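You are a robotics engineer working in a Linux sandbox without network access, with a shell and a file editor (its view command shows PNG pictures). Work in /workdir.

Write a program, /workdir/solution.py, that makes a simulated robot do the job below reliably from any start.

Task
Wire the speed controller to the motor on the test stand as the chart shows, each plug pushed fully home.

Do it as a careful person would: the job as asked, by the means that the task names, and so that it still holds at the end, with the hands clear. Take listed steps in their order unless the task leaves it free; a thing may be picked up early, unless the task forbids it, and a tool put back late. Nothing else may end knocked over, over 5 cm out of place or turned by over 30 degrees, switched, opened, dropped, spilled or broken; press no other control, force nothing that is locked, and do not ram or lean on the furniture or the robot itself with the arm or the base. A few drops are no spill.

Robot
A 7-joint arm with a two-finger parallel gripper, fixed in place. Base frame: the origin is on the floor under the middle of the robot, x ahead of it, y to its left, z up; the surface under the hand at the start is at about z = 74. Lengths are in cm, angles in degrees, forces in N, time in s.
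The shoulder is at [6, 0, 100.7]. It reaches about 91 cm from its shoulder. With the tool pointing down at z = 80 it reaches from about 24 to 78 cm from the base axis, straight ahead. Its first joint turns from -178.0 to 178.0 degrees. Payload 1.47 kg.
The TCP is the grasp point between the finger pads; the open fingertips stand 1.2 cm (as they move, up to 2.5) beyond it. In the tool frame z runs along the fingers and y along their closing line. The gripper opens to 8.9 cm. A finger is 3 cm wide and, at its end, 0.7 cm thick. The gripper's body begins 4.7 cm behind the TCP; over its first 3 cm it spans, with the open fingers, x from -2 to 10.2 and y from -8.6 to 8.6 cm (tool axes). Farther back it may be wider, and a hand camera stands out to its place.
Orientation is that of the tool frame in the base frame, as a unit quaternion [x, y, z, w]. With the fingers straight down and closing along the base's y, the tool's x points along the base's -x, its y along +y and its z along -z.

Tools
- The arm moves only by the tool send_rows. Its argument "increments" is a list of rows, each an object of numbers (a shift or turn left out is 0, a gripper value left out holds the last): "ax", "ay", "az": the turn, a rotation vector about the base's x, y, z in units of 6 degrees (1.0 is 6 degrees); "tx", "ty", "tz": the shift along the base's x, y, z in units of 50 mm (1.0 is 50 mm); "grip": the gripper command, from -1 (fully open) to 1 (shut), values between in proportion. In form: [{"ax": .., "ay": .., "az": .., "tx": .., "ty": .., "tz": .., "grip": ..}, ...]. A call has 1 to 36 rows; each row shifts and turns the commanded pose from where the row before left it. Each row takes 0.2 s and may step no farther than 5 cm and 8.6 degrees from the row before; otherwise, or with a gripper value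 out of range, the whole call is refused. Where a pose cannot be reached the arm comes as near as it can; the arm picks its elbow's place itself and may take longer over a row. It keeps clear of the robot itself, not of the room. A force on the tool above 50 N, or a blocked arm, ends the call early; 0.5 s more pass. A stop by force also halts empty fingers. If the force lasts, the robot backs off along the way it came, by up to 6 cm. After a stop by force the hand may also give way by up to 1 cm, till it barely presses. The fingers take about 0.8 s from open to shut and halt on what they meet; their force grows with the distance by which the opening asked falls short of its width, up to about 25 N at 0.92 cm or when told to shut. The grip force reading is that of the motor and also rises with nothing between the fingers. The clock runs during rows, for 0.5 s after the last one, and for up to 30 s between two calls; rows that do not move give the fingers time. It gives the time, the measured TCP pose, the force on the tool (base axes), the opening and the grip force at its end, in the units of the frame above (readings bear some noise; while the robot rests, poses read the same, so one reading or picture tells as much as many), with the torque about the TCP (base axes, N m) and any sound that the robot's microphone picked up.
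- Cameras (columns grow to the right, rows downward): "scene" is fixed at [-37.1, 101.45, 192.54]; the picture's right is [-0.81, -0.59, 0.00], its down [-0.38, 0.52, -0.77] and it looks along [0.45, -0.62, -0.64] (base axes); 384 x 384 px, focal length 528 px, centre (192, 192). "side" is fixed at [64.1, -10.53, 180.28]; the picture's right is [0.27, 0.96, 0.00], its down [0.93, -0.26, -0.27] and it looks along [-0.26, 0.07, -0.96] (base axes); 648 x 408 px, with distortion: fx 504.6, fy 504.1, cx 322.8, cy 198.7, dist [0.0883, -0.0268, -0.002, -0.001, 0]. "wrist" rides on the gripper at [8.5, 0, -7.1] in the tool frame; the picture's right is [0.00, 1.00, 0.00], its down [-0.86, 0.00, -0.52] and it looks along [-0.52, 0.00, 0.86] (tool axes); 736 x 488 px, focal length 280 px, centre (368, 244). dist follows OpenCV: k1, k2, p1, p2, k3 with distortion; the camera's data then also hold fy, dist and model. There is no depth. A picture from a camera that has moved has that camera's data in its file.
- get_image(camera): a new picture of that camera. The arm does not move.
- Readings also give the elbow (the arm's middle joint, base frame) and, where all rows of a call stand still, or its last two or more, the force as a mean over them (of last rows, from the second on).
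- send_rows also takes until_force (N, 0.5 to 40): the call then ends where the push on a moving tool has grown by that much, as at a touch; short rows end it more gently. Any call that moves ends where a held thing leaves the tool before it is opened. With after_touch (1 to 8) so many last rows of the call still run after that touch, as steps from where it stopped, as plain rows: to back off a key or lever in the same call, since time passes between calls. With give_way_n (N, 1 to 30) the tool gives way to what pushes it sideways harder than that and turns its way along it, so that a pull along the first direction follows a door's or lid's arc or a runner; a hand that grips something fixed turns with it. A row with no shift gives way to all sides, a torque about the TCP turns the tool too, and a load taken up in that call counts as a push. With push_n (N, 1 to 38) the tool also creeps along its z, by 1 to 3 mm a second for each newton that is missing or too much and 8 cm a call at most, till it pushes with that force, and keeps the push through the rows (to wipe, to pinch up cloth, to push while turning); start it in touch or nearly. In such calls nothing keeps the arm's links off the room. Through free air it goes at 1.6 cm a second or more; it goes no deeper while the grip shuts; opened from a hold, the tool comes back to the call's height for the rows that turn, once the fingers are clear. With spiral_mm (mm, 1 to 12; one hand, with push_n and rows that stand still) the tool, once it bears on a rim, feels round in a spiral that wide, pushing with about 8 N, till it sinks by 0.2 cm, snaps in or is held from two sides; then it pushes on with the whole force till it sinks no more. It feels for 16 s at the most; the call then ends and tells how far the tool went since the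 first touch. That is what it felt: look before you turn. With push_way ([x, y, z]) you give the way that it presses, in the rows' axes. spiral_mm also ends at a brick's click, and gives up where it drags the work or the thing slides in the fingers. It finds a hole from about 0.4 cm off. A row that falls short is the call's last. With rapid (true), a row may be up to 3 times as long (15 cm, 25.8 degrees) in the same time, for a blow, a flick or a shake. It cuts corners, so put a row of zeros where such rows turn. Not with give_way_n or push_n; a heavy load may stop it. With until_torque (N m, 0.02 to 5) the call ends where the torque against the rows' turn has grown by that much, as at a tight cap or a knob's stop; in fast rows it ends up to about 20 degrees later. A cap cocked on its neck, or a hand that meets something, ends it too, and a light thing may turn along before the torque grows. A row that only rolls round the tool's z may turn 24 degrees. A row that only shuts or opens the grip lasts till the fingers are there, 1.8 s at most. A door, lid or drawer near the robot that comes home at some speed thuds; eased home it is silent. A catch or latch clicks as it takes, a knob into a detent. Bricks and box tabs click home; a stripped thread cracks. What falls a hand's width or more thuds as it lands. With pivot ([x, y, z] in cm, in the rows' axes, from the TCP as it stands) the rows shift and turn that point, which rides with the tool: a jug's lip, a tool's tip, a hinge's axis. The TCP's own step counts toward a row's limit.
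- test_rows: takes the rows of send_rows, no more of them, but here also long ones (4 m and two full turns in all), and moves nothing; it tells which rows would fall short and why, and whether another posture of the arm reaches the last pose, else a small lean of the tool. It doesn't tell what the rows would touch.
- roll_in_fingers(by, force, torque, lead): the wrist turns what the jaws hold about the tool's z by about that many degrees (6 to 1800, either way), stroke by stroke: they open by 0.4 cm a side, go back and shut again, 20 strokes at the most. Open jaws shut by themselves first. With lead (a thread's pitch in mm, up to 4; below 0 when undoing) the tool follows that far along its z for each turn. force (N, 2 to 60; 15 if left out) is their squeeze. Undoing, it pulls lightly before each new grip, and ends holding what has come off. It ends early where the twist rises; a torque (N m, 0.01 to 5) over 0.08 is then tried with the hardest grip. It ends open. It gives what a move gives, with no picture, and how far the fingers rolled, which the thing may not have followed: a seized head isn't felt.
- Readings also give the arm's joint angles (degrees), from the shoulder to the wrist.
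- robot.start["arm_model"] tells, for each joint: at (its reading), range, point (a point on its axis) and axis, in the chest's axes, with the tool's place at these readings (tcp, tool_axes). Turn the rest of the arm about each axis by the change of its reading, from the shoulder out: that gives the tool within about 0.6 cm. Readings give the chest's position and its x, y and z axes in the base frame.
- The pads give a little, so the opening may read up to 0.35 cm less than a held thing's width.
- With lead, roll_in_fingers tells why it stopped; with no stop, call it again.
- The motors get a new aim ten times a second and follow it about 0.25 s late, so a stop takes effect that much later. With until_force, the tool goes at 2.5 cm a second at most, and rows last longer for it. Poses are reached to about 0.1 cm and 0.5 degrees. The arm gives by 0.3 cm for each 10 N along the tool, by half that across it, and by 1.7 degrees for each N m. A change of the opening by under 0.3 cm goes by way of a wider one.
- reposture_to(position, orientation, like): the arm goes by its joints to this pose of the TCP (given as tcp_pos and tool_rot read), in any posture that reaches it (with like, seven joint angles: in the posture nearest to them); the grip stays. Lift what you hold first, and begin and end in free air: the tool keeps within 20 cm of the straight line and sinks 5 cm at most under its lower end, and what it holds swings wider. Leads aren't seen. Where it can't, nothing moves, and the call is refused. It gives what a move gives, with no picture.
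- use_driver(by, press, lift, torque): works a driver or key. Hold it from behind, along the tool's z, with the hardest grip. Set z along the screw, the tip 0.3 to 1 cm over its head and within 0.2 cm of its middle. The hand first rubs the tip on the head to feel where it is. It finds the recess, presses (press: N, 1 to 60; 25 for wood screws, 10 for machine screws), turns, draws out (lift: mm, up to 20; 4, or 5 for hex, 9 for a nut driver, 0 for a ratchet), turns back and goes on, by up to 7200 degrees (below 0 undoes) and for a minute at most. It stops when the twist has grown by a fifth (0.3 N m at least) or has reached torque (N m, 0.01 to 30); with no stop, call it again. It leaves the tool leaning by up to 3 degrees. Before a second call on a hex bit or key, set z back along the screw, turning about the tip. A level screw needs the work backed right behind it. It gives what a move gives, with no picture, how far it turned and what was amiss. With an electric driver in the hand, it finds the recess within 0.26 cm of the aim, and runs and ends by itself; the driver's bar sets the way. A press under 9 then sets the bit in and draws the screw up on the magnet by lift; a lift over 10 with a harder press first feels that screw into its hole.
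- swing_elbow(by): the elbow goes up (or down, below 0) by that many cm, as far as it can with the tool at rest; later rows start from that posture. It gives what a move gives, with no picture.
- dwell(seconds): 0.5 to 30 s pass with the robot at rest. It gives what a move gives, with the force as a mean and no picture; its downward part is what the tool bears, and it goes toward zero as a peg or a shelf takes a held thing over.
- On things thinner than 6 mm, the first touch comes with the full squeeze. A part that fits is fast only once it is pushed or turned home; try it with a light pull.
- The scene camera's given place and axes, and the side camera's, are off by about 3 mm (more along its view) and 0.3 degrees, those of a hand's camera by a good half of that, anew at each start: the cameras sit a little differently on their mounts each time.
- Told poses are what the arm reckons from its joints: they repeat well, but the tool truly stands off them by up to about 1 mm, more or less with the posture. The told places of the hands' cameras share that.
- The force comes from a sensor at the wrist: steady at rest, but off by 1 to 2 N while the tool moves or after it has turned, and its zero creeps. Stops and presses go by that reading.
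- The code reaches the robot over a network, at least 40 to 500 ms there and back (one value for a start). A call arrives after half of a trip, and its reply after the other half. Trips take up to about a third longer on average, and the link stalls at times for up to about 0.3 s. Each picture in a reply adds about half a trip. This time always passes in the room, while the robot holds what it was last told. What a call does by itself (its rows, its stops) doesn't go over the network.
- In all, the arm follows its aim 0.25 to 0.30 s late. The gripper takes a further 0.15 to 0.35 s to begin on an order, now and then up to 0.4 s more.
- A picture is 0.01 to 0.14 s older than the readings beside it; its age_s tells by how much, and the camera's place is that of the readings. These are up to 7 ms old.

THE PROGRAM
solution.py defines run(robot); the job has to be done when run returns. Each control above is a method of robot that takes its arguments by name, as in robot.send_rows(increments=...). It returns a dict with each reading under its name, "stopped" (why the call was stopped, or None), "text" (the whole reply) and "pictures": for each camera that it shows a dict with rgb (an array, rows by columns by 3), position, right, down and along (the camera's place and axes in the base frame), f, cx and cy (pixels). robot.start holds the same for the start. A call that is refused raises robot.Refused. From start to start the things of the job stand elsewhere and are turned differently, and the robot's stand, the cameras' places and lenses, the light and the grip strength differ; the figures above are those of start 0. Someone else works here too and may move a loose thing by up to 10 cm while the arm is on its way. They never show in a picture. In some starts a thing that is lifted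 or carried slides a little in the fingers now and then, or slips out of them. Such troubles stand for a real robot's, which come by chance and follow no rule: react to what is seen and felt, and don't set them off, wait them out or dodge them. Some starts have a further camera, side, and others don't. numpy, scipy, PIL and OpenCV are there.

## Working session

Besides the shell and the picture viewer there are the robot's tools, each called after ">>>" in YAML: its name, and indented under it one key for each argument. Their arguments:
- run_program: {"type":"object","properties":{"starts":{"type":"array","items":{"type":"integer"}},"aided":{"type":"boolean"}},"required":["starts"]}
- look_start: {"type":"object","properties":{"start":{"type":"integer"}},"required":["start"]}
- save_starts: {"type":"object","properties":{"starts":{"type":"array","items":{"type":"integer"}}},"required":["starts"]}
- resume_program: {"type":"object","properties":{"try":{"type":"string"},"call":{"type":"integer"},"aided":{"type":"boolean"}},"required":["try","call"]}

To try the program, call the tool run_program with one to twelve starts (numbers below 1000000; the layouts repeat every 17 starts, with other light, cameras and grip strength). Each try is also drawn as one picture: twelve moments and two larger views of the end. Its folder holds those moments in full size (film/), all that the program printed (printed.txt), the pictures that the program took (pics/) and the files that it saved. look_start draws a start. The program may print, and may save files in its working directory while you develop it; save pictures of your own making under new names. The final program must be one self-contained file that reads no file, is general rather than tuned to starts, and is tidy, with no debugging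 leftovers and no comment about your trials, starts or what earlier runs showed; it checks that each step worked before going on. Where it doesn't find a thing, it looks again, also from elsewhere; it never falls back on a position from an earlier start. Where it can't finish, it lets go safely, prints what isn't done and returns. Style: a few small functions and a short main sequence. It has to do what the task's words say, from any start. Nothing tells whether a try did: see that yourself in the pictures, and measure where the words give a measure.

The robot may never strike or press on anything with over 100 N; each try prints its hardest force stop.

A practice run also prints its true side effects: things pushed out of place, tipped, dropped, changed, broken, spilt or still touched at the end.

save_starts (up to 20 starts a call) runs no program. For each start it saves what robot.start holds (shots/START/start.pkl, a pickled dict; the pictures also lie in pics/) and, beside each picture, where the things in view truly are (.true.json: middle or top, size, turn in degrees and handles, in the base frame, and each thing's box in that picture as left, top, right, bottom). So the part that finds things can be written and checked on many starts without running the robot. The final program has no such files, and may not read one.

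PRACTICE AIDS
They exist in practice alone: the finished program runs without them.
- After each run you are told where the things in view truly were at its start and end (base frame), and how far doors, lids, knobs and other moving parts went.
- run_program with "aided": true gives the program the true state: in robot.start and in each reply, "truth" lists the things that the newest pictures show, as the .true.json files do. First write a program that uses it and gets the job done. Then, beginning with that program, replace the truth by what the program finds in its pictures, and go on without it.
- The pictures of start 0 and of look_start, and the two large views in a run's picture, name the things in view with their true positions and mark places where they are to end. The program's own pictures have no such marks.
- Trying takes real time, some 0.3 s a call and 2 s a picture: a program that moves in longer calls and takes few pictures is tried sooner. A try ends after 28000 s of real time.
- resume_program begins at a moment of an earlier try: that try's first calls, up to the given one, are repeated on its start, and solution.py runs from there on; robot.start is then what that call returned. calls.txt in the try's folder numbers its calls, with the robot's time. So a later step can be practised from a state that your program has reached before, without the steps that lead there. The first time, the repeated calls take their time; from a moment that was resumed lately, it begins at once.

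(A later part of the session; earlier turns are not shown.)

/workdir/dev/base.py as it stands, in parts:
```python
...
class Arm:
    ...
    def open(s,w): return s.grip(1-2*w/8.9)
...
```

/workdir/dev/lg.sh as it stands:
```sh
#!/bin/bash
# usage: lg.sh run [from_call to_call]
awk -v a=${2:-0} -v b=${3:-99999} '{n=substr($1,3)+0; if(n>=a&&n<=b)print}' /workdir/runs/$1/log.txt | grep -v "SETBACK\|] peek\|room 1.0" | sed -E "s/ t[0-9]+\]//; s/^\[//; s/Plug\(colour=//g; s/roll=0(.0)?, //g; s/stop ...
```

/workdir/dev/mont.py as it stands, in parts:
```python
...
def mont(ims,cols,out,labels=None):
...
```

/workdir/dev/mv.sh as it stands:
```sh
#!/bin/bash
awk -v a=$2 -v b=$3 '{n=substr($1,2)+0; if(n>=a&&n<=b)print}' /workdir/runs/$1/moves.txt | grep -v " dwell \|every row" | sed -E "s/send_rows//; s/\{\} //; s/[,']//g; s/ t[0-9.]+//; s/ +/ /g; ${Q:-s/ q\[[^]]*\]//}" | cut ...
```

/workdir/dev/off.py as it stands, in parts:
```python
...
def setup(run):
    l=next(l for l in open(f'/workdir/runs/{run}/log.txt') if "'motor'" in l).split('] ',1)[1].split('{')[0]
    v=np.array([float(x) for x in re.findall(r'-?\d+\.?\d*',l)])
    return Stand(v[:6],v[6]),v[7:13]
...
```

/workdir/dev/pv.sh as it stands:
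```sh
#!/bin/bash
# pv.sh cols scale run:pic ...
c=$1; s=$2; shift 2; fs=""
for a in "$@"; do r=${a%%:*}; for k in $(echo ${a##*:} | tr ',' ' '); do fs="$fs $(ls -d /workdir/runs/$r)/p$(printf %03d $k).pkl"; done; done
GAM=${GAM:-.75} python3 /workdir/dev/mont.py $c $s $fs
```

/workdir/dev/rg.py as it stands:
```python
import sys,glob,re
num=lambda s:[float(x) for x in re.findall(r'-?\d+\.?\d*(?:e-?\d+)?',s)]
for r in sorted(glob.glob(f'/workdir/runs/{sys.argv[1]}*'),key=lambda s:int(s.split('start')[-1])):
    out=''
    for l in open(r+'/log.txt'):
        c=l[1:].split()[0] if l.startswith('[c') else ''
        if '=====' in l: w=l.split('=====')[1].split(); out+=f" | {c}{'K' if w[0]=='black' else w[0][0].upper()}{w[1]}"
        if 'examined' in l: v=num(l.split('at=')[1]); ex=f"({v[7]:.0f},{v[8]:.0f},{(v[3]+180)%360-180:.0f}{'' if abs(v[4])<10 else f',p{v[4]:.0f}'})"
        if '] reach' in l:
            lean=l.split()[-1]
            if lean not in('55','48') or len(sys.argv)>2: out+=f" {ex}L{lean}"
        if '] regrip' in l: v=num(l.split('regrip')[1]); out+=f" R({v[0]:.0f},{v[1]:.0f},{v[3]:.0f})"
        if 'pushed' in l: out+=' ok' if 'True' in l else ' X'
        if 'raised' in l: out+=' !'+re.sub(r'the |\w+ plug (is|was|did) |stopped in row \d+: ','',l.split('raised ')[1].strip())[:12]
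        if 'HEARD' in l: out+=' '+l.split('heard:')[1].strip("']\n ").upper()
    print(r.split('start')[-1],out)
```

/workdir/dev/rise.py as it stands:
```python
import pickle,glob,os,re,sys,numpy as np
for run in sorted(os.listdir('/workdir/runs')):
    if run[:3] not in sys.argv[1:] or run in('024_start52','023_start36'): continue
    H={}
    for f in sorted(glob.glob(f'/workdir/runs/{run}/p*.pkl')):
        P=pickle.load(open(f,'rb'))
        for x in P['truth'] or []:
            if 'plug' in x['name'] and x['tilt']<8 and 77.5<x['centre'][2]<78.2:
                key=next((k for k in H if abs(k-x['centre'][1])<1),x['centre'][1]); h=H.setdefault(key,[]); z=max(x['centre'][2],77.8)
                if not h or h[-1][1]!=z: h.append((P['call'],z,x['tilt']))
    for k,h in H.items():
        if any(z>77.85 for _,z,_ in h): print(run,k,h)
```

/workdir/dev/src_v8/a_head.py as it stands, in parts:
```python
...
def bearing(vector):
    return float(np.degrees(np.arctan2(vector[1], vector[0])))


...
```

>>> run_program:
  starts: [273,290,262,265,260,267,274,272,261,275,269,263]
  aided: true

```text
start 273: the program ran to its end; ended at 1172 s after 561 calls; force stops 0; side effects: none; picture: runs/035_start273/film.png
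truly, at the start (base frame, cm): motor lead middle [43.3, -17.8, 76.9]; bullet plug middle [32.3, -17.3, 74.5], turned -81.0 degrees; bullet plug middle [33.0, -21.5, 74.6], turned -81.0 degrees; motor lead middle [50.7, 34.0, 74.3]; bullet plug middle [41.7, 41.8, 74.5], turned -121.0 degrees; bullet plug middle [39.6, 38.2, 74.5], turned -121.0 degrees; motor lead middle [47.0, -35.8, 74.3]; bullet plug middle [35.1, -35.7, 74.5], turned -80.0 degrees; bullet plug middle [35.8, -39.8, 74.5], turned -80.0 degrees; sensor lead middle [53.7, 18.9, 74.3]; sensor plug middle [43.9, 25.7, 74.5], turned -114.0 degrees; sensor plug middle [42.2, 21.9, 74.5], turned -114.0 degrees; wiring chart middle [65.0, -11.3, 87.3], turned -89.0 degrees
truly, at the end (base frame, cm): motor lead middle [40.7, -2.9, 81.5]; bullet plug middle [41.1, -12.3, 77.7], turned -141.0 degrees; bullet plug middle [41.1, 11.9, 77.7], turned -150.0 degrees; motor lead middle [39.4, -1.8, 82.1]; bullet plug middle [41.1, -15.7, 77.7], turned 165.0 degrees; bullet plug middle [41.1, 8.6, 77.7], turned -90.0 degrees; motor lead middle [40.6, -8.4, 81.3]; bullet plug middle [41.1, -18.9, 77.7], turned -90.0 degrees; bullet plug middle [41.1, 5.3, 77.7], turned 15.0 degrees; sensor lead middle [36.7, -5.7, 78.5]; sensor plug middle [41.2, -9.0, 77.8], turned 180.0 degrees; sensor plug middle [41.1, 2.0, 77.8], turned -179.0 degrees; wiring chart middle [65.0, -11.3, 87.3], turned -89.0 degrees
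pics 78 setbacks 2

start 290: the program ran to its end; ended at 1451 s after 632 calls; force stops 0; side effects: none; picture: runs/035_start290/film.png
truly, at the start (base frame, cm): motor lead middle [43.3, -17.8, 76.9]; bullet plug middle [32.3, -17.3, 74.5], turned -81.0 degrees; bullet plug middle [33.0, -21.5, 74.6], turned -81.0 degrees; motor lead middle [50.7, 34.0, 74.3]; bullet plug middle [41.7, 41.8, 74.5], turned -121.0 degrees; bullet plug middle [39.6, 38.2, 74.5], turned -121.0 degrees; motor lead middle [47.0, -35.8, 74.3]; bullet plug middle [35.1, -35.7, 74.5], turned -80.0 degrees; bullet plug middle [35.8, -39.8, 74.5], turned -80.0 degrees; sensor lead middle [53.7, 18.9, 74.3]; sensor plug middle [43.9, 25.7, 74.5], turned -114.0 degrees; sensor plug middle [42.2, 21.9, 74.5], turned -114.0 degrees; wiring chart middle [65.0, -11.3, 87.3], turned -89.0 degrees
truly, at the end (base frame, cm): motor lead middle [43.3, 0.2, 82.7]; bullet plug middle [41.1, -12.4, 77.7], turned -180.0 degrees; bullet plug middle [41.2, 12.0, 77.8], turned -149.0 degrees; motor lead middle [39.1, -1.8, 81.7]; bullet plug middle [41.1, -15.7, 77.7], turned 165.0 degrees; bullet plug middle [41.1, 8.6, 77.8], turned -90.0 degrees; motor lead middle [39.8, -8.5, 80.5]; bullet plug middle [41.1, -18.9, 77.7], turned -90.0 degrees; bullet plug middle [41.2, 5.3, 77.8], turned 15.0 degrees; sensor lead middle [35.7, -5.5, 78.6]; sensor plug middle [41.1, -9.1, 77.8], turned 179.0 degrees; sensor plug middle [41.1, 2.0, 77.8], turned -180.0 degrees; wiring chart middle [65.0, -11.3, 87.3], turned -89.0 degrees
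pics 89 setbacks 4

start 262: the program ran to its end; ended at 818 s after 401 calls; force stops 0; side effects: none; picture: runs/035_start262/film.png
truly, at the start (base frame, cm): motor lead middle [56.0, -32.7, 74.6]; bullet plug middle [43.8, -33.9, 74.6], turned -59.0 degrees; bullet plug middle [46.0, -37.5, 74.5], turned -59.0 degrees; motor lead middle [53.2, 16.6, 74.3]; bullet plug middle [44.6, 24.8, 74.5], turned -123.0 degrees; bullet plug middle [42.3, 21.3, 74.5], turned -123.0 degrees; motor lead middle [45.0, -42.5, 74.3]; bullet plug middle [34.2, -37.4, 74.5], turned -105.0 degrees; bullet plug middle [33.1, -41.4, 74.5], turned -105.0 degrees; sensor lead middle [51.9, 2.8, 76.4]; sensor plug middle [41.1, 6.5, 74.5], turned -94.0 degrees; sensor plug middle [40.8, 2.3, 74.5], turned -94.0 degrees
truly, at the end (base frame, cm): motor lead middle [51.7, -10.2, 84.4]; bullet plug middle [51.1, -22.3, 77.7], turned -90.0 degrees; bullet plug middle [51.1, 1.9, 77.7], turned -75.0 degrees; motor lead middle [49.7, -11.1, 81.7]; bullet plug middle [51.1, -25.6, 77.7], turned 165.0 degrees; bullet plug middle [51.1, -1.3, 77.7], turned -105.0 degrees; motor lead middle [48.3, -18.6, 82.6]; bullet plug middle [51.1, -28.9, 77.8], turned -91.0 degrees; bullet plug middle [51.1, -4.7, 77.7], turned 0.0 degrees; sensor lead middle [47.2, -14.9, 79.0]; sensor plug middle [51.1, -19.0, 77.8], turned -178.0 degrees; sensor plug middle [51.1, -8.0, 77.8], turned -1.0 degrees
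pics 64 setbacks 0

start 265: the program ran to its end; ended at 859 s after 417 calls; force stops 0; side effects: none; picture: runs/035_start265/film.png
truly, at the start (base frame, cm): motor lead middle [64.0, -31.5, 74.3]; bullet plug middle [52.3, -34.9, 74.5], turned -52.0 degrees; bullet plug middle [54.9, -38.2, 74.5], turned -52.0 degrees; motor lead middle [59.4, 25.9, 74.3]; bullet plug middle [49.4, 32.4, 74.5], turned -113.0 degrees; bullet plug middle [47.7, 28.6, 74.5], turned -113.0 degrees; motor lead middle [60.4, -56.6, 74.3]; bullet plug middle [51.0, -49.3, 74.5], turned -118.0 degrees; bullet plug middle [49.0, -53.0, 74.5], turned -118.0 degrees; sensor lead middle [55.6, 8.6, 75.6]; sensor plug middle [44.3, 11.3, 74.5], turned -88.0 degrees; sensor plug middle [44.4, 7.1, 74.5], turned -88.0 degrees
truly, at the end (base frame, cm): motor lead middle [54.8, -7.6, 79.1]; bullet plug middle [56.1, -17.3, 77.7], turned -90.0 degrees; bullet plug middle [56.1, 6.9, 77.7], turned 14.0 degrees; motor lead middle [56.0, -6.0, 81.2]; bullet plug middle [56.1, -20.7, 77.8], turned 165.0 degrees; bullet plug middle [56.1, 3.7, 77.7], turned -105.0 degrees; motor lead middle [56.0, -13.6, 80.4]; bullet plug middle [56.1, -23.9, 77.7], turned -90.0 degrees; bullet plug middle [56.1, 0.3, 77.7], turned 15.0 degrees; sensor lead middle [55.8, -10.7, 79.5]; sensor plug middle [56.1, -14.0, 77.8], turned -180.0 degrees; sensor plug middle [56.1, -3.0, 77.8], turned -1.0 degrees; wiring chart middle [84.7, -14.1, 87.3], turned -85.0 degrees
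pics 65 setbacks 1

start 260: the program ran to its end; ended at 813 s after 419 calls; force stops 0; side effects: none; picture: runs/035_start260/film.png
truly, at the start (base frame, cm): motor lead middle [57.5, -32.9, 74.3]; bullet plug middle [47.2, -26.6, 74.5], turned -111.0 degrees; bullet plug middle [45.7, -30.5, 74.5], turned -111.0 degrees; motor lead middle [56.5, 37.5, 74.3]; bullet plug middle [44.6, 38.4, 74.5], turned -85.0 degrees; bullet plug middle [45.0, 34.3, 74.5], turned -85.0 degrees; motor lead middle [66.8, -39.8, 74.4]; bullet plug middle [56.9, -33.0, 74.6], turned -114.0 degrees; bullet plug middle [55.2, -36.9, 74.5], turned -114.0 degrees; sensor lead middle [63.7, 31.3, 74.3]; sensor plug middle [51.8, 32.2, 74.5], turned -84.0 degrees; sensor plug middle [52.2, 28.0, 74.5], turned -84.0 degrees
truly, at the end (base frame, cm): motor lead middle [60.9, 2.0, 81.0]; bullet plug middle [61.1, -7.3, 77.8], turned -90.0 degrees; bullet plug middle [61.1, 17.0, 77.8], turned 30.0 degrees; motor lead middle [59.8, 3.6, 80.7]; bullet plug middle [61.1, -10.7, 77.8], turned 165.0 degrees; bullet plug middle [61.1, 13.7, 77.8], turned -90.0 degrees; motor lead middle [59.1, -3.9, 81.0]; bullet plug middle [61.1, -13.9, 77.8], turned -93.0 degrees; bullet plug middle [61.1, 10.3, 77.8], turned 14.0 degrees; sensor lead middle [58.1, -0.9, 78.3]; sensor plug middle [61.1, -4.0, 77.8], turned 180.0 degrees; sensor plug middle [61.1, 7.0, 77.8], turned 0.0 degrees; wiring chart middle [91.3, 2.1, 87.3], turned -80.0 degrees
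pics 68 setbacks 0

start 267: the program ran to its end; ended at 900 s after 439 calls; force stops 0; side effects: none; picture: runs/035_start267/film.png
truly, at the start (base frame, cm): motor lead middle [58.4, -30.1, 74.3]; bullet plug middle [46.4, -28.2, 74.5], turned -82.0 degrees; bullet plug middle [47.0, -32.3, 74.5], turned -82.0 degrees; motor lead middle [66.2, 43.4, 74.3]; bullet plug middle [55.3, 38.3, 74.5], turned -55.0 degrees; bullet plug middle [57.8, 34.9, 74.5], turned -55.0 degrees; motor lead middle [66.9, -47.1, 74.3]; bullet plug middle [55.9, -42.4, 74.5], turned -103.0 degrees; bullet plug middle [55.0, -46.5, 74.5], turned -103.0 degrees; sensor lead middle [72.9, 14.1, 74.3]; sensor plug middle [63.2, 21.0, 74.5], turned -115.0 degrees; sensor plug middle [61.3, 17.2, 74.5], turned -115.0 degrees
truly, at the end (base frame, cm): motor lead middle [62.3, -8.4, 82.4]; bullet plug middle [61.1, -17.3, 77.7], turned -90.0 degrees; bullet plug middle [61.2, 7.0, 77.8], turned 15.0 degrees; motor lead middle [59.9, -6.6, 80.8]; bullet plug middle [61.1, -20.7, 77.7], turned 166.0 degrees; bullet plug middle [61.1, 3.7, 77.7], turned -75.0 degrees; motor lead middle [61.0, -13.7, 80.3]; bullet plug middle [61.1, -23.9, 77.7], turned -90.0 degrees; bullet plug middle [61.2, 0.4, 77.8], turned 15.0 degrees; sensor lead middle [58.0, -10.9, 78.1]; sensor plug middle [61.2, -14.0, 77.8], turned 179.0 degrees; sensor plug middle [61.1, -3.0, 77.8], turned -2.0 degrees; wiring chart middle [91.3, -10.2, 87.3], turned -82.0 degrees
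pics 70 setbacks 0

start 274: the program ran to its end; ended at 873 s after 453 calls; force stops 0; side effects: none; picture: runs/035_start274/film.png
truly, at the start (base frame, cm): motor lead middle [42.1, -23.5, 74.4]; bullet plug middle [33.1, -18.1, 74.5], turned -61.0 degrees; bullet plug middle [35.2, -21.8, 74.5], turned -61.0 degrees; motor lead middle [43.1, 18.9, 74.5]; bullet plug middle [32.3, 23.7, 74.5], turned -104.0 degrees; bullet plug middle [31.3, 19.6, 74.5], turned -104.0 degrees; motor lead middle [52.3, -42.8, 74.3]; bullet plug middle [40.6, -40.6, 74.5], turned -90.0 degrees; bullet plug middle [40.5, -44.8, 74.5], turned -90.0 degrees; sensor lead middle [55.3, 33.7, 74.3]; sensor plug middle [44.1, 29.6, 74.5], turned -59.0 degrees; sensor plug middle [46.2, 25.9, 74.5], turned -59.0 degrees
truly, at the end (base frame, cm): motor lead middle [44.6, -1.0, 79.7]; bullet plug middle [46.1, -12.3, 78.0], turned -90.0 degrees; bullet plug middle [46.1, 11.9, 77.7], turned -59.0 degrees; motor lead middle [44.9, -1.0, 80.7]; bullet plug middle [46.1, -15.7, 77.7], turned 166.0 degrees; bullet plug middle [46.1, 8.6, 77.7], turned -90.0 degrees; motor lead middle [44.9, -8.9, 80.9]; bullet plug middle [46.1, -19.0, 77.7], turned -90.0 degrees; bullet plug middle [46.1, 5.3, 77.7], turned 15.0 degrees; sensor lead middle [43.2, -7.7, 78.3]; sensor plug middle [46.1, -9.1, 77.8], turned -178.0 degrees; sensor plug middle [46.1, 2.0, 77.8], turned -178.0 degrees; wiring chart middle [75.1, -9.9, 87.3], turned -104.0 degrees
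pics 72 setbacks 2

start 272: the program ran to its end; ended at 889 s after 404 calls; force stops 0; side effects: none; picture: runs/035_start272/film.png
truly, at the start (base frame, cm): motor lead middle [41.4, -27.1, 74.3]; bullet plug middle [29.6, -24.8, 74.5], turned -91.0 degrees; bullet plug middle [29.5, -29.0, 74.5], turned -91.0 degrees; motor lead middle [43.6, 29.4, 74.3]; bullet plug middle [33.1, 35.5, 74.5], turned -112.0 degrees; bullet plug middle [31.9, 31.4, 74.5], turned -112.0 degrees; motor lead middle [54.1, -36.4, 74.3]; bullet plug middle [43.2, -41.4, 74.5], turned -55.0 degrees; bullet plug middle [45.6, -44.8, 74.5], turned -55.0 degrees; sensor lead middle [44.3, 19.8, 74.3]; sensor plug middle [32.6, 18.6, 74.5], turned -74.0 degrees; sensor plug middle [33.5, 14.5, 74.5], turned -72.0 degrees; wiring chart middle [71.3, -15.7, 87.3], turned -90.0 degrees
truly, at the end (base frame, cm): motor lead middle [46.1, -2.5, 79.6]; bullet plug middle [46.1, -12.4, 77.8], turned -91.0 degrees; bullet plug middle [46.1, 11.9, 77.8], turned 29.0 degrees; motor lead middle [45.7, -0.2, 81.0]; bullet plug middle [46.1, -15.6, 77.8], turned 165.0 degrees; bullet plug middle [46.2, 8.7, 77.8], turned -90.0 degrees; motor lead middle [45.2, -8.9, 80.6]; bullet plug middle [46.1, -19.0, 77.8], turned -90.0 degrees; bullet plug middle [46.1, 5.3, 77.8], turned 14.0 degrees; sensor lead middle [48.5, 0.2, 84.7]; sensor plug middle [46.1, -9.0, 77.8], turned 179.0 degrees; sensor plug middle [46.1, 2.0, 77.8], turned -180.0 degrees; wiring chart middle [71.3, -15.7, 87.3], turned -90.0 degrees
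pics 67 setbacks 0

start 261: the program ran to its end; ended at 765 s after 393 calls; force stops 0; side effects: none; picture: runs/035_start261/film.png
truly, at the start (base frame, cm): motor lead middle [41.2, -27.7, 74.4]; bullet plug middle [31.7, -22.5, 74.5], turned -61.0 degrees; bullet plug middle [33.8, -26.2, 74.5], turned -61.0 degrees; motor lead middle [41.8, 30.8, 74.3]; bullet plug middle [30.2, 33.6, 74.5], turned -94.0 degrees; bullet plug middle [29.9, 29.5, 74.5], turned -94.0 degrees; motor lead middle [56.9, -41.2, 74.3]; bullet plug middle [45.5, -44.8, 74.5], turned -62.0 degrees; bullet plug middle [47.4, -48.6, 74.5], turned -62.0 degrees; sensor lead middle [42.5, 15.6, 74.3]; sensor plug middle [31.3, 11.7, 74.5], turned -61.0 degrees; sensor plug middle [33.3, 8.0, 74.5], turned -61.0 degrees
truly, at the end (base frame, cm): motor lead middle [44.2, -6.3, 80.0]; bullet plug middle [46.1, -17.3, 77.7], turned -89.0 degrees; bullet plug middle [46.1, 6.9, 77.7], turned -74.0 degrees; motor lead middle [44.5, -6.2, 81.3]; bullet plug middle [46.1, -20.6, 77.7], turned 165.0 degrees; bullet plug middle [46.1, 3.7, 77.7], turned -90.0 degrees; motor lead middle [46.5, -11.7, 84.9]; bullet plug middle [46.1, -23.9, 77.7], turned -90.0 degrees; bullet plug middle [46.1, 0.4, 77.7], turned 15.0 degrees; sensor lead middle [40.6, -9.9, 78.3]; sensor plug middle [46.1, -14.0, 77.8], turned 180.0 degrees; sensor plug middle [46.1, -3.0, 77.8], turned 180.0 degrees; wiring chart middle [73.7, -10.2, 87.3], turned -77.0 degrees
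pics 61 setbacks 0

start 275: the program ran to its end; ended at 782 s after 383 calls; force stops 0; side effects: none; picture: runs/035_start275/film.png
truly, at the start (base frame, cm): motor lead middle [38.2, -43.3, 74.3]; bullet plug middle [27.8, -37.2, 74.5], turned -84.0 degrees; bullet plug middle [28.3, -41.4, 74.5], turned -84.0 degrees; motor lead middle [56.8, 28.5, 74.3]; bullet plug middle [44.8, 29.4, 74.5], turned -84.0 degrees; bullet plug middle [45.3, 25.2, 74.5], turned -84.0 degrees; motor lead middle [43.4, -51.8, 74.3]; bullet plug middle [33.2, -45.4, 74.6], turned -112.0 degrees; bullet plug middle [31.7, -49.3, 74.5], turned -112.0 degrees; sensor lead middle [41.4, 1.6, 74.3]; sensor plug middle [31.4, 0.2, 74.5], turned -100.0 degrees; sensor plug middle [30.7, -3.9, 74.5], turned -100.0 degrees; wiring chart middle [73.1, -20.5, 87.3], turned -104.0 degrees
truly, at the end (base frame, cm): motor lead middle [45.0, -17.6, 79.1]; bullet plug middle [46.1, -27.4, 77.8], turned -90.0 degrees; bullet plug middle [46.2, -3.1, 77.8], turned -74.0 degrees; motor lead middle [45.8, -15.9, 81.1]; bullet plug middle [46.1, -30.7, 77.7], turned 165.0 degrees; bullet plug middle [46.2, -6.4, 77.8], turned -105.0 degrees; motor lead middle [45.3, -23.9, 80.4]; bullet plug middle [46.1, -33.9, 77.8], turned -90.0 degrees; bullet plug middle [46.1, -9.7, 77.8], turned 0.0 degrees; sensor lead middle [52.6, -20.5, 82.9]; sensor plug middle [46.1, -24.1, 77.8], turned -178.0 degrees; sensor plug middle [46.1, -13.0, 77.8], turned 179.0 degrees; wiring chart middle [73.1, -20.5, 87.3], turned -104.0 degrees
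pics 61 setbacks 0

start 269: the program ran to its end; ended at 845 s after 436 calls; force stops 0; side effects: none; picture: runs/035_start269/film.png
truly, at the start (base frame, cm): motor lead middle [49.9, -37.3, 74.3]; bullet plug middle [39.5, -31.2, 74.5], turned -110.0 degrees; bullet plug middle [38.1, -35.2, 74.5], turned -110.0 degrees; motor lead middle [47.1, 24.8, 74.3]; bullet plug middle [37.5, 28.4, 74.5], turned -126.0 degrees; bullet plug middle [35.0, 25.1, 74.5], turned -126.0 degrees; motor lead middle [50.9, -51.4, 74.3]; bullet plug middle [42.7, -42.7, 74.5], turned -126.0 degrees; bullet plug middle [40.2, -46.1, 74.5], turned -126.0 degrees; sensor lead middle [56.4, 20.6, 74.3]; sensor plug middle [44.6, 22.2, 74.5], turned -87.0 degrees; sensor plug middle [44.8, 18.0, 74.5], turned -87.0 degrees
truly, at the end (base frame, cm): motor lead middle [46.2, -8.2, 82.2]; bullet plug middle [46.1, -17.3, 77.7], turned -90.0 degrees; bullet plug middle [46.1, 6.9, 77.7], turned 15.0 degrees; motor lead middle [45.4, -8.8, 85.8]; bullet plug middle [46.2, -20.6, 77.8], turned -105.0 degrees; bullet plug middle [46.1, 3.6, 77.7], turned -90.0 degrees; motor lead middle [45.2, -14.0, 80.5]; bullet plug middle [46.1, -24.0, 77.7], turned -90.0 degrees; bullet plug middle [46.1, 0.3, 77.7], turned 14.0 degrees; sensor lead middle [45.1, -10.3, 88.4]; sensor plug middle [46.1, -14.0, 77.8], turned 178.0 degrees; sensor plug middle [46.1, -3.0, 77.8], turned -180.0 degrees; wiring chart middle [74.0, -17.0, 87.3], turned -87.0 degrees
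pics 68 setbacks 0

start 263: the program ran to its end; ended at 1267 s after 523 calls; force stops 0; side effects: none; picture: runs/035_start263/film.png
truly, at the start (base frame, cm): motor lead middle [54.1, -30.3, 74.3]; bullet plug middle [42.5, -27.2, 74.5], turned -95.0 degrees; bullet plug middle [42.2, -31.4, 74.5], turned -95.0 degrees; motor lead middle [54.0, 37.6, 74.3]; bullet plug middle [44.7, 45.1, 74.5], turned -119.0 degrees; bullet plug middle [42.7, 41.4, 74.5], turned -119.0 degrees; motor lead middle [43.3, -37.7, 74.3]; bullet plug middle [32.5, -32.7, 74.5], turned -105.0 degrees; bullet plug middle [31.4, -36.7, 74.5], turned -105.0 degrees; sensor lead middle [41.3, 30.5, 74.3]; sensor plug middle [29.3, 30.3, 74.5], turned -79.0 degrees; sensor plug middle [30.2, 26.2, 74.5], turned -79.0 degrees
truly, at the end (base frame, cm): motor lead middle [45.2, 1.9, 80.7]; bullet plug middle [46.1, -7.3, 77.8], turned -91.0 degrees; bullet plug middle [46.1, 16.9, 77.7], turned 30.0 degrees; motor lead middle [44.2, 1.5, 84.7]; bullet plug middle [46.1, -10.6, 77.8], turned -106.0 degrees; bullet plug middle [46.1, 13.6, 77.7], turned -91.0 degrees; motor lead middle [44.5, -3.5, 80.7]; bullet plug middle [46.1, -13.9, 77.8], turned -90.0 degrees; bullet plug middle [46.1, 10.3, 77.7], turned 14.0 degrees; sensor lead middle [42.2, -0.4, 78.8]; sensor plug middle [46.1, -4.1, 77.8], turned 179.0 degrees; sensor plug middle [46.1, 7.0, 77.8], turned -1.0 degrees; wiring chart middle [73.8, -8.6, 87.3], turned -89.0 degrees
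pics 80 setbacks 2
```

```bash
cd /workdir; python3 dev/rise.py 035; python3 dev/rg.py 035 | sed 's/ !robot refuse//g' | grep '!\| X' | cut -c1-700; grep "gap\|pushed\|higher" runs/035_start274/log.txt | cut -c1-100
```

```text
035_start274 -12.3 [(217, 77.9, 1), (223, 78.0, 1)]
035_start290 -15.7 [(560, 78.1, 3), (614, 77.8, 1)]
263  | c32K2 ok | c73K1 ok | c126B2 (-3,-29,175)L0 R(-10,-28,-180) ok | c179B1 X !not snap in R(-16,-18,-120) R(-16,-14,-150) | c229B1 ok | c273O2 ok | c314O1 ok | c355Y2 ok | c397Y1 X !not snap in R(-16,20,120) | c441Y1 ok
265  | c34K2 ok | c75K1 ok | c118B2 (-3,-26,-142)L0 R(-9,-30,-150) ok | c165B1 ok | c204O2 (-5,-41,152)L0 R(-11,-38,-150) ok | c251O1 ok | c292Y2 !held thing l | c320Y2 ok | c363Y1 ok
273  | c36K2 (3,29,156)L0 R(-5,38,135) ok | c87K1 ok | c137B2 (-8,-14,-170)L0 R(-13,-26,-180) !blue plug ha | c167B2 X !not snap in !there is no  | c271B2 ok | c329B1 ok | c370O2 (-6,-32,-170)L0 R(-13,-30,-180) ok | c418O1 ok | c460Y2 ok | c501Y1 ok
274  | c32K2 ok | c74K1 (-6,4,80)L20 !fingers came | c103K1 (-6,4,80)L20 !fingers came | c125K1 (-6,4,80)L20 R(-16,2,120) ok | c175B2 (-13,-14,-153)L0 R(-16,-12,-150) ok | c228B1 ok | c272O2 ok | c318O1 ok | c360Y2 ok | c401Y1 ok
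290  | c35K2 (3,29,155)L0 R(-7,38,150) ok | c82K1 ok | c142B2 (-8,-14,-170)L0 R(-13,-26,-180) !blue plug ha | c172B2 X !not snap in R(-14,-14,120) | c218B2 X !not snap in R(-12,4,90) | c299B2 (-6,-17,-68)L0 R(-16,-20,-120) ok | c352B1 ok | c393O2 (-5,-32,-170)L0 R(-13,-30,-180) ok | c441O1 ok | c483Y2 ok | c524Y1 ok POP !something ke R(-16,20,120) | c575Y1 ok
[c67 p13 t139] pushed ('motor', 'sensor') [-0.  -0.1 -1.1] True
[c69 p14 t140] gap ('motor', 'sensor') -0.27 -0.08 0.0
[c168 p28 t318] pushed ('controller', 'sensor') [ 0.07 -0.2  -1.03] True
[c170 p29 t320] gap ('controller', 'sensor') 0 -0.02 0.0
[c215 p35 t421] pushed ('motor', 'A') [ 0.03  0.03 -0.83] True
[c217 p36 t422] gap ('motor', 'A') 0.14 0.16 0.0
[c221 p36 t429] higher 1.07 False
[c223 p37 t430] gap ('motor', 'A') 0.25 0.19 0.0
[c265 p42 t512] pushed ('controller', 'A') [ 0.18  0.07 -0.99] True
[c267 p43 t514] gap ('controller', 'A') 0.07 0.00 0.0
[c311 p49 t600] pushed ('motor', 'C') [ 0.1  -0.01 -0.96] True
[c313 p50 t601] gap ('motor', 'C') 0.04 0.03 0.0
[c353 p55 t689] pushed ('controller', 'C') [ 0.09  0.02 -1.01] True
[c355 p56 t690] gap ('controller', 'C') 0.04 -0.00 0.0
[c394 p61 t766] pushed ('controller', 'B') [ 0.22  0.02 -0.98] True
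[c396 p62 t767] gap ('controller', 'B') 0.04 0.01 0.0
[c435 p67 t848] pushed ('motor', 'B') [ 0.03 -0.02 -0.97] True
[c437 p68 t849] gap ('motor', 'B') 0.19 0.02 1.0
```

```bash
cd /workdir && cat > dev/g2.py <<'E'
exec(open('/workdir/dev/gp.py').read().split("if __name__")[0])
if __name__=='__main__':
    R=sum(Pool(2).map(job,[r for r in sorted(os.listdir('/workdir/runs')) if r[:3] in sys.argv[1:] and r not in('030_start80','024_start52','034_start256')]),[])
    S=[r for r in R if r[6]<=.5 and (r[5]>.11 or r[3]>77.85)]
    import itertools
    for run,g in itertools.groupby(S,lambda r:r[0]):
        base=np.nanmedian([r[5] for r in R if r[0]==run and r[6]<=.5 and r[2]!='sensor'])
        print(run,'base',round(base,2),'K',[r[5] for r in R if r[0]==run and r[2]=='sensor'][:3],'top',setup(run)[0].top,[r[1:4]+r[5:6]+r[7:8] for r in g])
    mont([r[8] for r in S],10,'/workdir/v/a.png',[f'{r[3]} {r[5]:.2f} {r[6]:.1f}' for r in S])
E
python3 dev/g2.py 024 030 034 035; CROP=290,240,450,380 GAM=.6 dev/pv.sh 4 2.1 035_start274:36,37 030_start71:53,67
```

```text
024_start53 base 0.08 K [-0.25, -0.12, -0.0] top 76.93 [(52, 'C', 77.8, 0.12, -0.16)]
024_start57 base 0.07 K [-0.0, 0.05] top 77.01 [(50, 'A', 77.7, 0.12, -0.01), (74, 'C', 77.8, 0.15, 0.04), (75, 'C', 78.0, 0.27, 0.03)]
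024_start62 base 0.02 K [-0.25, -0.12, -0.0] top 76.92 [(50, 'A', 77.8, 0.15, 0.05)]
024_start70 base 0.07 K [-0.05, -0.05, -0.25] top 76.84 [(62, 'C', 77.8, 0.15, 0.06), (63, 'C', 78.0, 0.3, -0.11)]
030_start68 base -0.02 K [-0.35, -0.25, -0.18] top 77.22 [(22, 'sensor', 77.9, -0.18, -0.3)]
030_start71 base 0.15 K [-0.03, -0.03] top 76.86 [(45, 'C', 78.0, 0.45, 0.5), (46, 'C', 78.1, 0.47, 0.5), (52, 'C', 77.7, 0.17, 0.1), (53, 'C', 77.7, 0.15, 0.09), (60, 'B', 77.8, 0.12, 0.17), (66, 'B', 77.7, 0.17, 0.27)]
030_start78 base 0.05 K [-0.05, 0.1] top 76.84 [(33, 'A', 77.7, 0.12, 0.04)]
030_start79 base 0.05 K [-0.0, -0.03] top 76.97 [(62, 'B', 77.8, 0.2, 0.17)]
034_start207 base 0.08 K [-0.12, -0.0, -0.0] top 76.86 [(53, 'B', 77.7, 0.12, 0.1)]
034_start222 base 0.01 K [-0.25, -0.0, -0.0] top 76.98 [(83, 'B', 78.1, 0.35, 0.33)]
034_start227 base 0.07 K [-0.0, -0.0] top 76.87 [(34, 'A', 77.7, 0.12, 0.01)]
034_start233 base 0.12 K [-0.2, -0.0, -0.2] top 76.92 [(39, 'A', 77.8, 0.15, 0.05), (40, 'A', 77.8, 0.15, 0.01), (53, 'C', 77.7, 0.12, -0.16), (62, 'B', 77.8, 0.12, 0.06)]
034_start248 base 0.05 K [-0.05, -0.0, 0.4] top 76.92 [(101, 'sensor', 77.9, 0.3, 0.07)]
035_start269 base 0.12 K [0.02, -0.0] top 76.84 [(38, 'A', 77.7, 0.15, -0.09), (39, 'A', 77.7, 0.17, -0.19), (58, 'B', 77.7, 0.12, 0.04), (64, 'B', 77.7, 0.32, 0.23)]
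035_start274 base 0.06 K [-0.28, -0.0] top 76.95 [(36, 'A', 77.9, 0.12, 0.17), (37, 'A', 78.0, 0.25, 0.2)]
```

View /workdir/v/m.png

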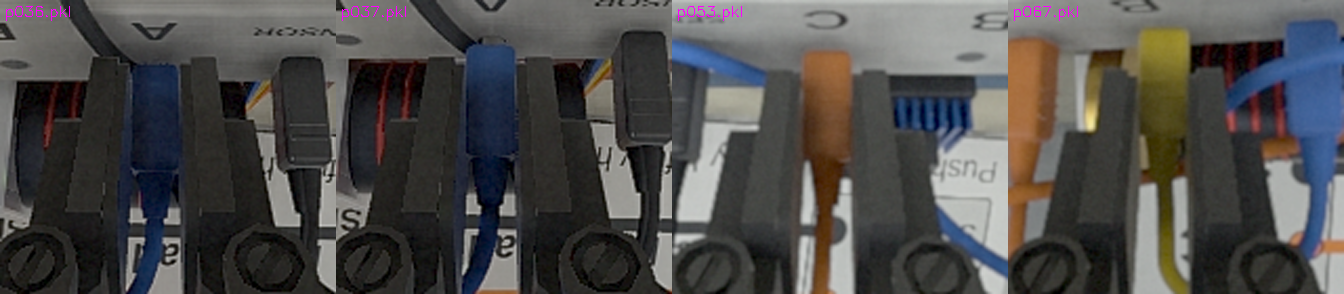

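```bash
cd /workdir && W=100 dev/lg.sh 035_start273 137 330 | grep -v "robot refused" | cut -c1-200; Q='s/x/x/' W=110 dev/mv.sh 035_start273 195 212; dev/pv.sh 3 .62 035_start273:24,27,28,32,33,38
```

```text
c137 p23 ===== blue 2
c141 p24 guesses [[-7.72 -17.98] 189 0.83 [-8.39 -13.84] 189 0.81]
c148 p26 examined blue  189.66 0.99 0.84 [-8.36 -13.75 0.57]
c149 p26 reach -170.33 0
c156 p26 lift off stand
c158 p26 crosses False
c159 p26 regrip [-13. -26. 0.55] -179.96 7
c165 p27 caged -1.97; raised the blue plug has moved to where the hand has no room
c167 p27 ===== blue 2
c173 p28 guesses [[-4.5  -20.79] 106 0.83 [-11.01 -26. ] 181 0.74]
c181 p30 examined blue  105.86 1.12 0.79 [-4.45 -20.76 0.57]; room 0.95
c182 p30 reach 105.86 55
c189 p30 shut 1.11 0.48
c194 p31 in hand 1.44 -0.04 1.11; crosses True
c197 p32 in hand 1.39 0.0 1.07
c198 p32 heading 165.03 15.46
c202 p32 rim [-0.03 0.01 -0.22]
c203 p32 sank 0.21
c204 p32 pushed motor A [0. 0.04 -0.43] False
c207 p32 raised the blue plug did not snap in
c267 p32 raised there is no place to lay the blue plug down
c271 p32 ===== blue 2
c278 p33 guesses [[-9.66 -23.02] 247 0.78 [-10.5  -6.77] 177 0.48]
c285 p35 examined blue  247.90 8.41 0.86 [-9.64 -22.96 0.79]
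c286 p35 reach -112.09 55
c293 p35 shut 1.55 0.03
c295 p36 in hand 1.37 -0.02 1.55
c297 p36 bank 0
c298 p36 shut 1.55 0.02
c300 p37 in hand 1.35 0.0 1.55
c302 p37 bank -18.0
c303 p37 shut 1.55 0.01
c305 p38 in hand 1.40 0.02 1.55
c307 p38 bank 18.0
c308 p38 shut 1.55 0.00
c310 p39 in hand 1.32 0.0 1.55; lift off stand
c312 p39 crosses False
c315 p40 in hand 1.32 0.07 1.55
c316 p40 heading -179.96 16.27
c320 p40 rim [0.04 -0.04 -0.39]
c321 p40 sank 0.25
c322 p40 pushed motor A [0.15 -0.02 -1.11] True
c324 p41 gap motor A -0.05 -0.11 0.0
c329 p41 ===== blue 1
c195 21 {until_force: 8} [27.13 -15.81 85.87] F[2.5 -0.4 -1.2] w1.07 q[-31 -15 -10 150 3 64 -166] 
c197 pic 32 [([26.6 -15.1 82.5] -146.0 55)]
c199 13 [38.98 -11.71 82.61] F[5.3 0.2 -2.4] w1.07 q[-38 -9 6 177 -27 -23 -168] 
c201 1 [39.03 -11.8 82.49] F[5.3 0.4 -2.6] w1.07 q[-38 -9 7 177 -26 -23 -169] 
c202 24 {until_force: 3} [39.0 -11.79 81.13] F[0.5 -0.3 -0.6] w1.07 q[-39 -4 11 177 -17 -28 -175] stopped in r
c203 16 {until_force: 9} [39.01 -11.75 80.91] F[-3.1 0.7 7.1] w1.07 q[-61 -3 33 177 -18 -30 -175] 
c204 24 {until_force: 21} [39.01 -11.75 80.91] F[-2.7 0.7 6.9] w1.07 q[-61 -3 33 177 -18 -30 -175] 
c205 12 [39.01 -11.77 82.92] F[0.0 0.0 -0.3] w1.07 q[-58 -11 23 175 -40 -24 -157] 
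c207 5 {until_force: 8} [34.87 -10.66 94.32] F[-1.4 0.4 0.3] w1.07 q[-97 -24 58 132 -150 -55 -40] 
c208 test would fall short: row 3 4 5 6 7 8 9 10 11 12 13 14 (row 3: joint 1 6 at its end (1 is at the shoulde
c209 test would fall short: row 5 6 7 8 9 10 11 12 13 14 15 (row 5: joint 1 6 at its end (1 is at the shoulder
c210 test would fall short: row 5 6 7 8 9 10 11 12 13 14 15 (row 5: joint 1 6 at its end (1 is at the shoulder
c211 test would fall short: row 5 6 7 8 9 10 11 12 13 14 15 (row 5: joint 1 6 at its end (1 is at the shoulder
c212 test would fall short: row 4 5 6 7 8 9 10 11 12 13 14 (row 4: joint 1 6 at its end (1 is at the shoulder)
```

View /workdir/v/m.png

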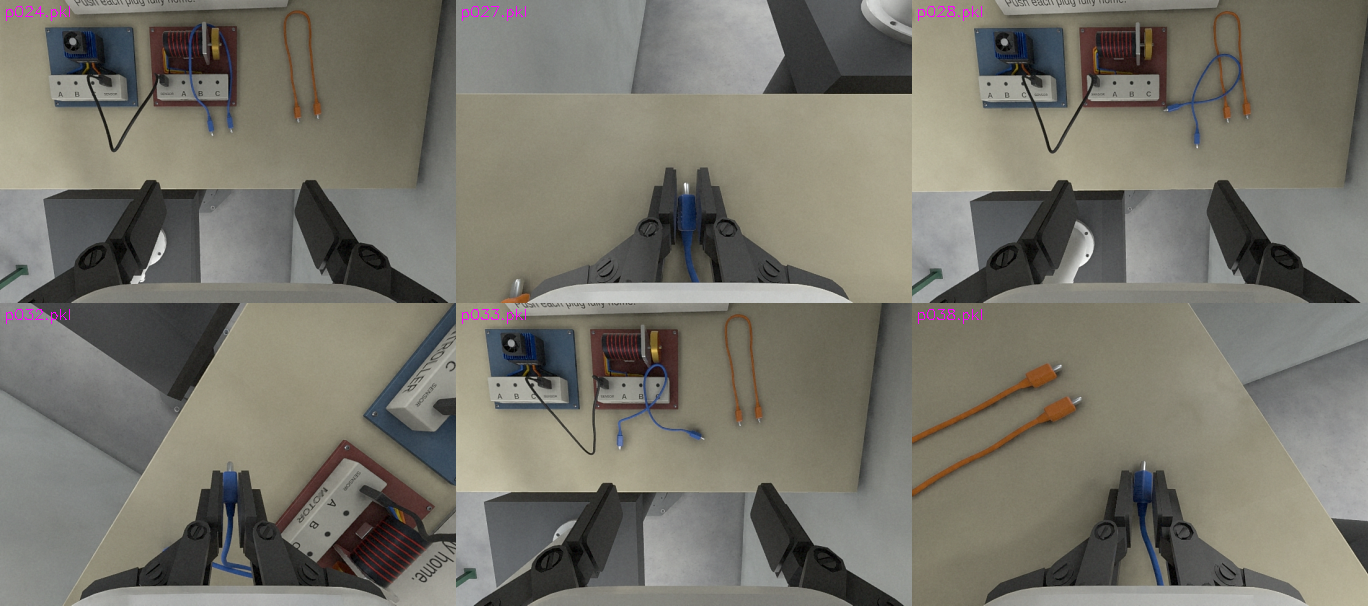

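```bash
cd /workdir && cat > dev/pq.py <<'E'
exec(open('/workdir/dev/off.py').read())
import os,collections
num=lambda s:[float(x) for x in re.findall(r'-?\d+\.?\d*(?:e-?\d+)?',s)]
R=collections.defaultdict(list)
for run in sorted(os.listdir('runs')):
    if run[:3] not in('024','030','034') and run[:3]<'035' or run in('030_start80','024_start52'): continue
    if not os.path.exists(f'runs/{run}/log.txt'): continue
    st,_=setup(run)
    Q={int(l.split()[0][1:]):num(l.split(' q[')[1].split(']')[0]) for l in open(f'runs/{run}/moves.txt') if ' q[' in l}
    L=open(f'runs/{run}/log.txt').readlines()
    for i,l in enumerate(L):
        if '] heading' in l: h,s=num(l.split('heading')[1])
        if '] pushed' in l:
            c,p=map(int,re.match(r'\[c(\d+) p(\d+)',l).groups()); n=tuple(re.findall("'(\w+)'",l))
            ok='+' if 'True' in l else 'h' if ('higher' in L[i+1] and 'True' in L[i+1]) else 'X'
            R[round(s),int(run.split('start')[1])%17,n[0][0]+n[1][0],round(h/5)*5,round(abs(round(h/5)*5-bearing(st.sockets[n]))/2)*2].append(f'{ok}{Q[c][3]:.0f}/{Q[c][5]:.0f}/{Q[c][6]:.0f}')
for k in sorted(R):
    if k[0]<21 or any(x[0]=='X' for x in R[k]): print(*k,':',*R[k])
E
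python3 dev/pq.py 2>/dev/null
```

```text
14 1 cB -165 176 : X160/11/49 +179/-35/172 +179/-36/170 +179/-37/169
14 1 cB 180 168 : +165/22/-30 +164/19/-25 +165/22/-31 h165/21/-32 +164/20/-26 +165/22/-32 +165/22/-30
14 1 cC -165 172 : +161/10/42 +180/-35/156 +162/11/44 +161/11/44 +161/10/44 +162/11/46
15 1 cA -150 166 : +156/6/18 +177/-39/139 +177/-31/147 +156/6/20 +162/16/54
15 1 cB 180 168 : X162/15/-44 +162/14/-46 +167/35/-71 X162/16/-45
15 1 mA -180 164 : +163/23/35
15 1 mA 165 182 : X167/-44/-149 X177/-30/-174 +162/18/-86 +160/13/-77 X177/-31/-176 X177/-30/-175 X177/-31/-176 X177/-30/-176
16 1 cA -150 166 : +158/9/35
16 1 mA -180 164 : +160/14/45 +175/-23/133 +176/-24/131 +160/12/41 +174/-22/126 +175/-22/132 +158/9/37 +162/20/52 +159/12/40
17 1 mB 165 186 : +174/-32/-176 +174/-33/-176 +174/-33/-176 +173/-33/-176 +174/-32/-176 +167/56/-134
18 0 cC -165 172 : +155/17/58 +169/-33/133
18 1 mC 150 174 : X173/-26/-176
18 2 cB 180 170 : +156/23/-34 +154/17/-20 +155/18/-22
18 2 cC -165 172 : +170/-33/145 +150/6/21
18 3 cC -180 168 : +170/-42/122
18 4 cA -180 176 : +170/-34/145
18 6 cA -165 174 : +158/26/53
18 6 cB 180 176 : +156/18/-66 +156/17/-62 +156/18/-68 +156/20/-70
18 6 cC -165 166 : +153/10/38 +171/-28/133
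18 6 cC 165 164 : +154/10/-40
18 6 cs -175 172 : +172/-37/143
18 6 cs 175 178 : X172/-24/-169
18 9 cC -165 172 : +156/19/53
18 14 cA -165 174 : +157/19/71
18 14 cB 180 176 : +156/18/-68 +155/17/-62 +157/21/-71
18 14 cC -165 166 : +171/-26/145 +153/10/38
19 0 cA -150 164 : +153/17/23
19 0 cB 180 170 : +150/8/-34 +151/8/-33
19 0 cC -165 172 : +169/-32/140
19 2 cA -150 164 : +153/18/20 +153/18/22 +153/17/22
19 2 cC -165 172 : +170/-30/147 +156/20/64
19 3 cA -165 162 : +154/12/39 +154/12/41 +154/11/43
19 3 cB 165 172 : +157/22/-74 +155/18/-66 +156/21/-60
19 3 cC -180 168 : +171/-42/122 +170/-43/121
19 4 cB 165 172 : +155/18/-67
19 4 cC -180 168 : +169/-28/138
19 6 cA -165 174 : +155/18/68 +169/-32/145 +169/-32/145
19 6 cC -165 166 : X170/-28/129 +153/10/39 +170/-26/131
19 8 cC -165 178 : +167/-33/148 +167/-34/146 +167/-36/147
19 8 cs 180 172 : +155/19/-64 +156/22/-66 +155/20/-65
19 8 mA -180 170 : +169/-30/140
19 8 mA -180 172 : +169/-31/137 +169/-30/140
19 8 mB 165 178 : +167/-40/-143 X170/-24/-176 X170/-24/-176 +156/28/-92
19 9 cB 180 170 : h150/8/-30
19 9 cs 175 172 : +157/21/-40
19 14 cA -165 174 : +155/19/69 +155/17/64
19 14 cC -165 166 : +153/10/41
20 0 cA -150 164 : +151/13/31 +149/8/35
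20 0 cB 180 170 : +149/7/-34
20 0 mA -180 164 : +151/11/42
20 0 mB 165 184 : +167/-47/-170
20 1 mC -180 156 : +166/-14/100 +156/17/49 +156/16/46 +156/18/47 +168/-15/114 +168/-14/111
20 2 mA -180 166 : X150/10/40
20 2 mB 165 184 : +155/29/-91 +167/-47/-171 +168/-46/-174
20 3 cC -180 168 : +167/-30/125
20 8 cB 180 164 : +153/20/-27 +153/20/-28 +153/20/-28
20 8 mB 165 178 : +155/24/-86
20 9 cA -150 164 : +150/9/36
20 9 mA -180 164 : +168/-42/114
22 8 cA -150 170 : +143/4/24 +143/4/23 X143/5/14 +154/37/86
23 7 cA -165 168 : +144/10/38 +142/6/36 X144/7/45 +159/-29/118
28 1 ms 90 102 : +147/50/-39 +148/50/-37 +147/49/-41 +147/49/-39 +147/49/-40 +148/50/-38 X146/51/-41 +147/48/-41 +147/48/-40 +145/56/-36 +145/52/-38
30 7 mA -180 156 : +137/16/58 X136/18/56 +136/-1/54 +137/15/59 X140/42/62 +137/13/59
30 11 mA -180 156 : +137/15/60 X137/11/59 +139/40/67 +138/18/60
33 5 ms -175 172 : X133/-25/97
34 1 cs 90 88 : X134/77/-19
44 10 cs 90 94 : X114/57/-48 X114/57/-48 +111/101/-31
51 5 ms -90 86 : X97/58/64
53 5 cs 90 84 : X93/62/-63
54 5 cs 90 84 : X90/70/-51
```

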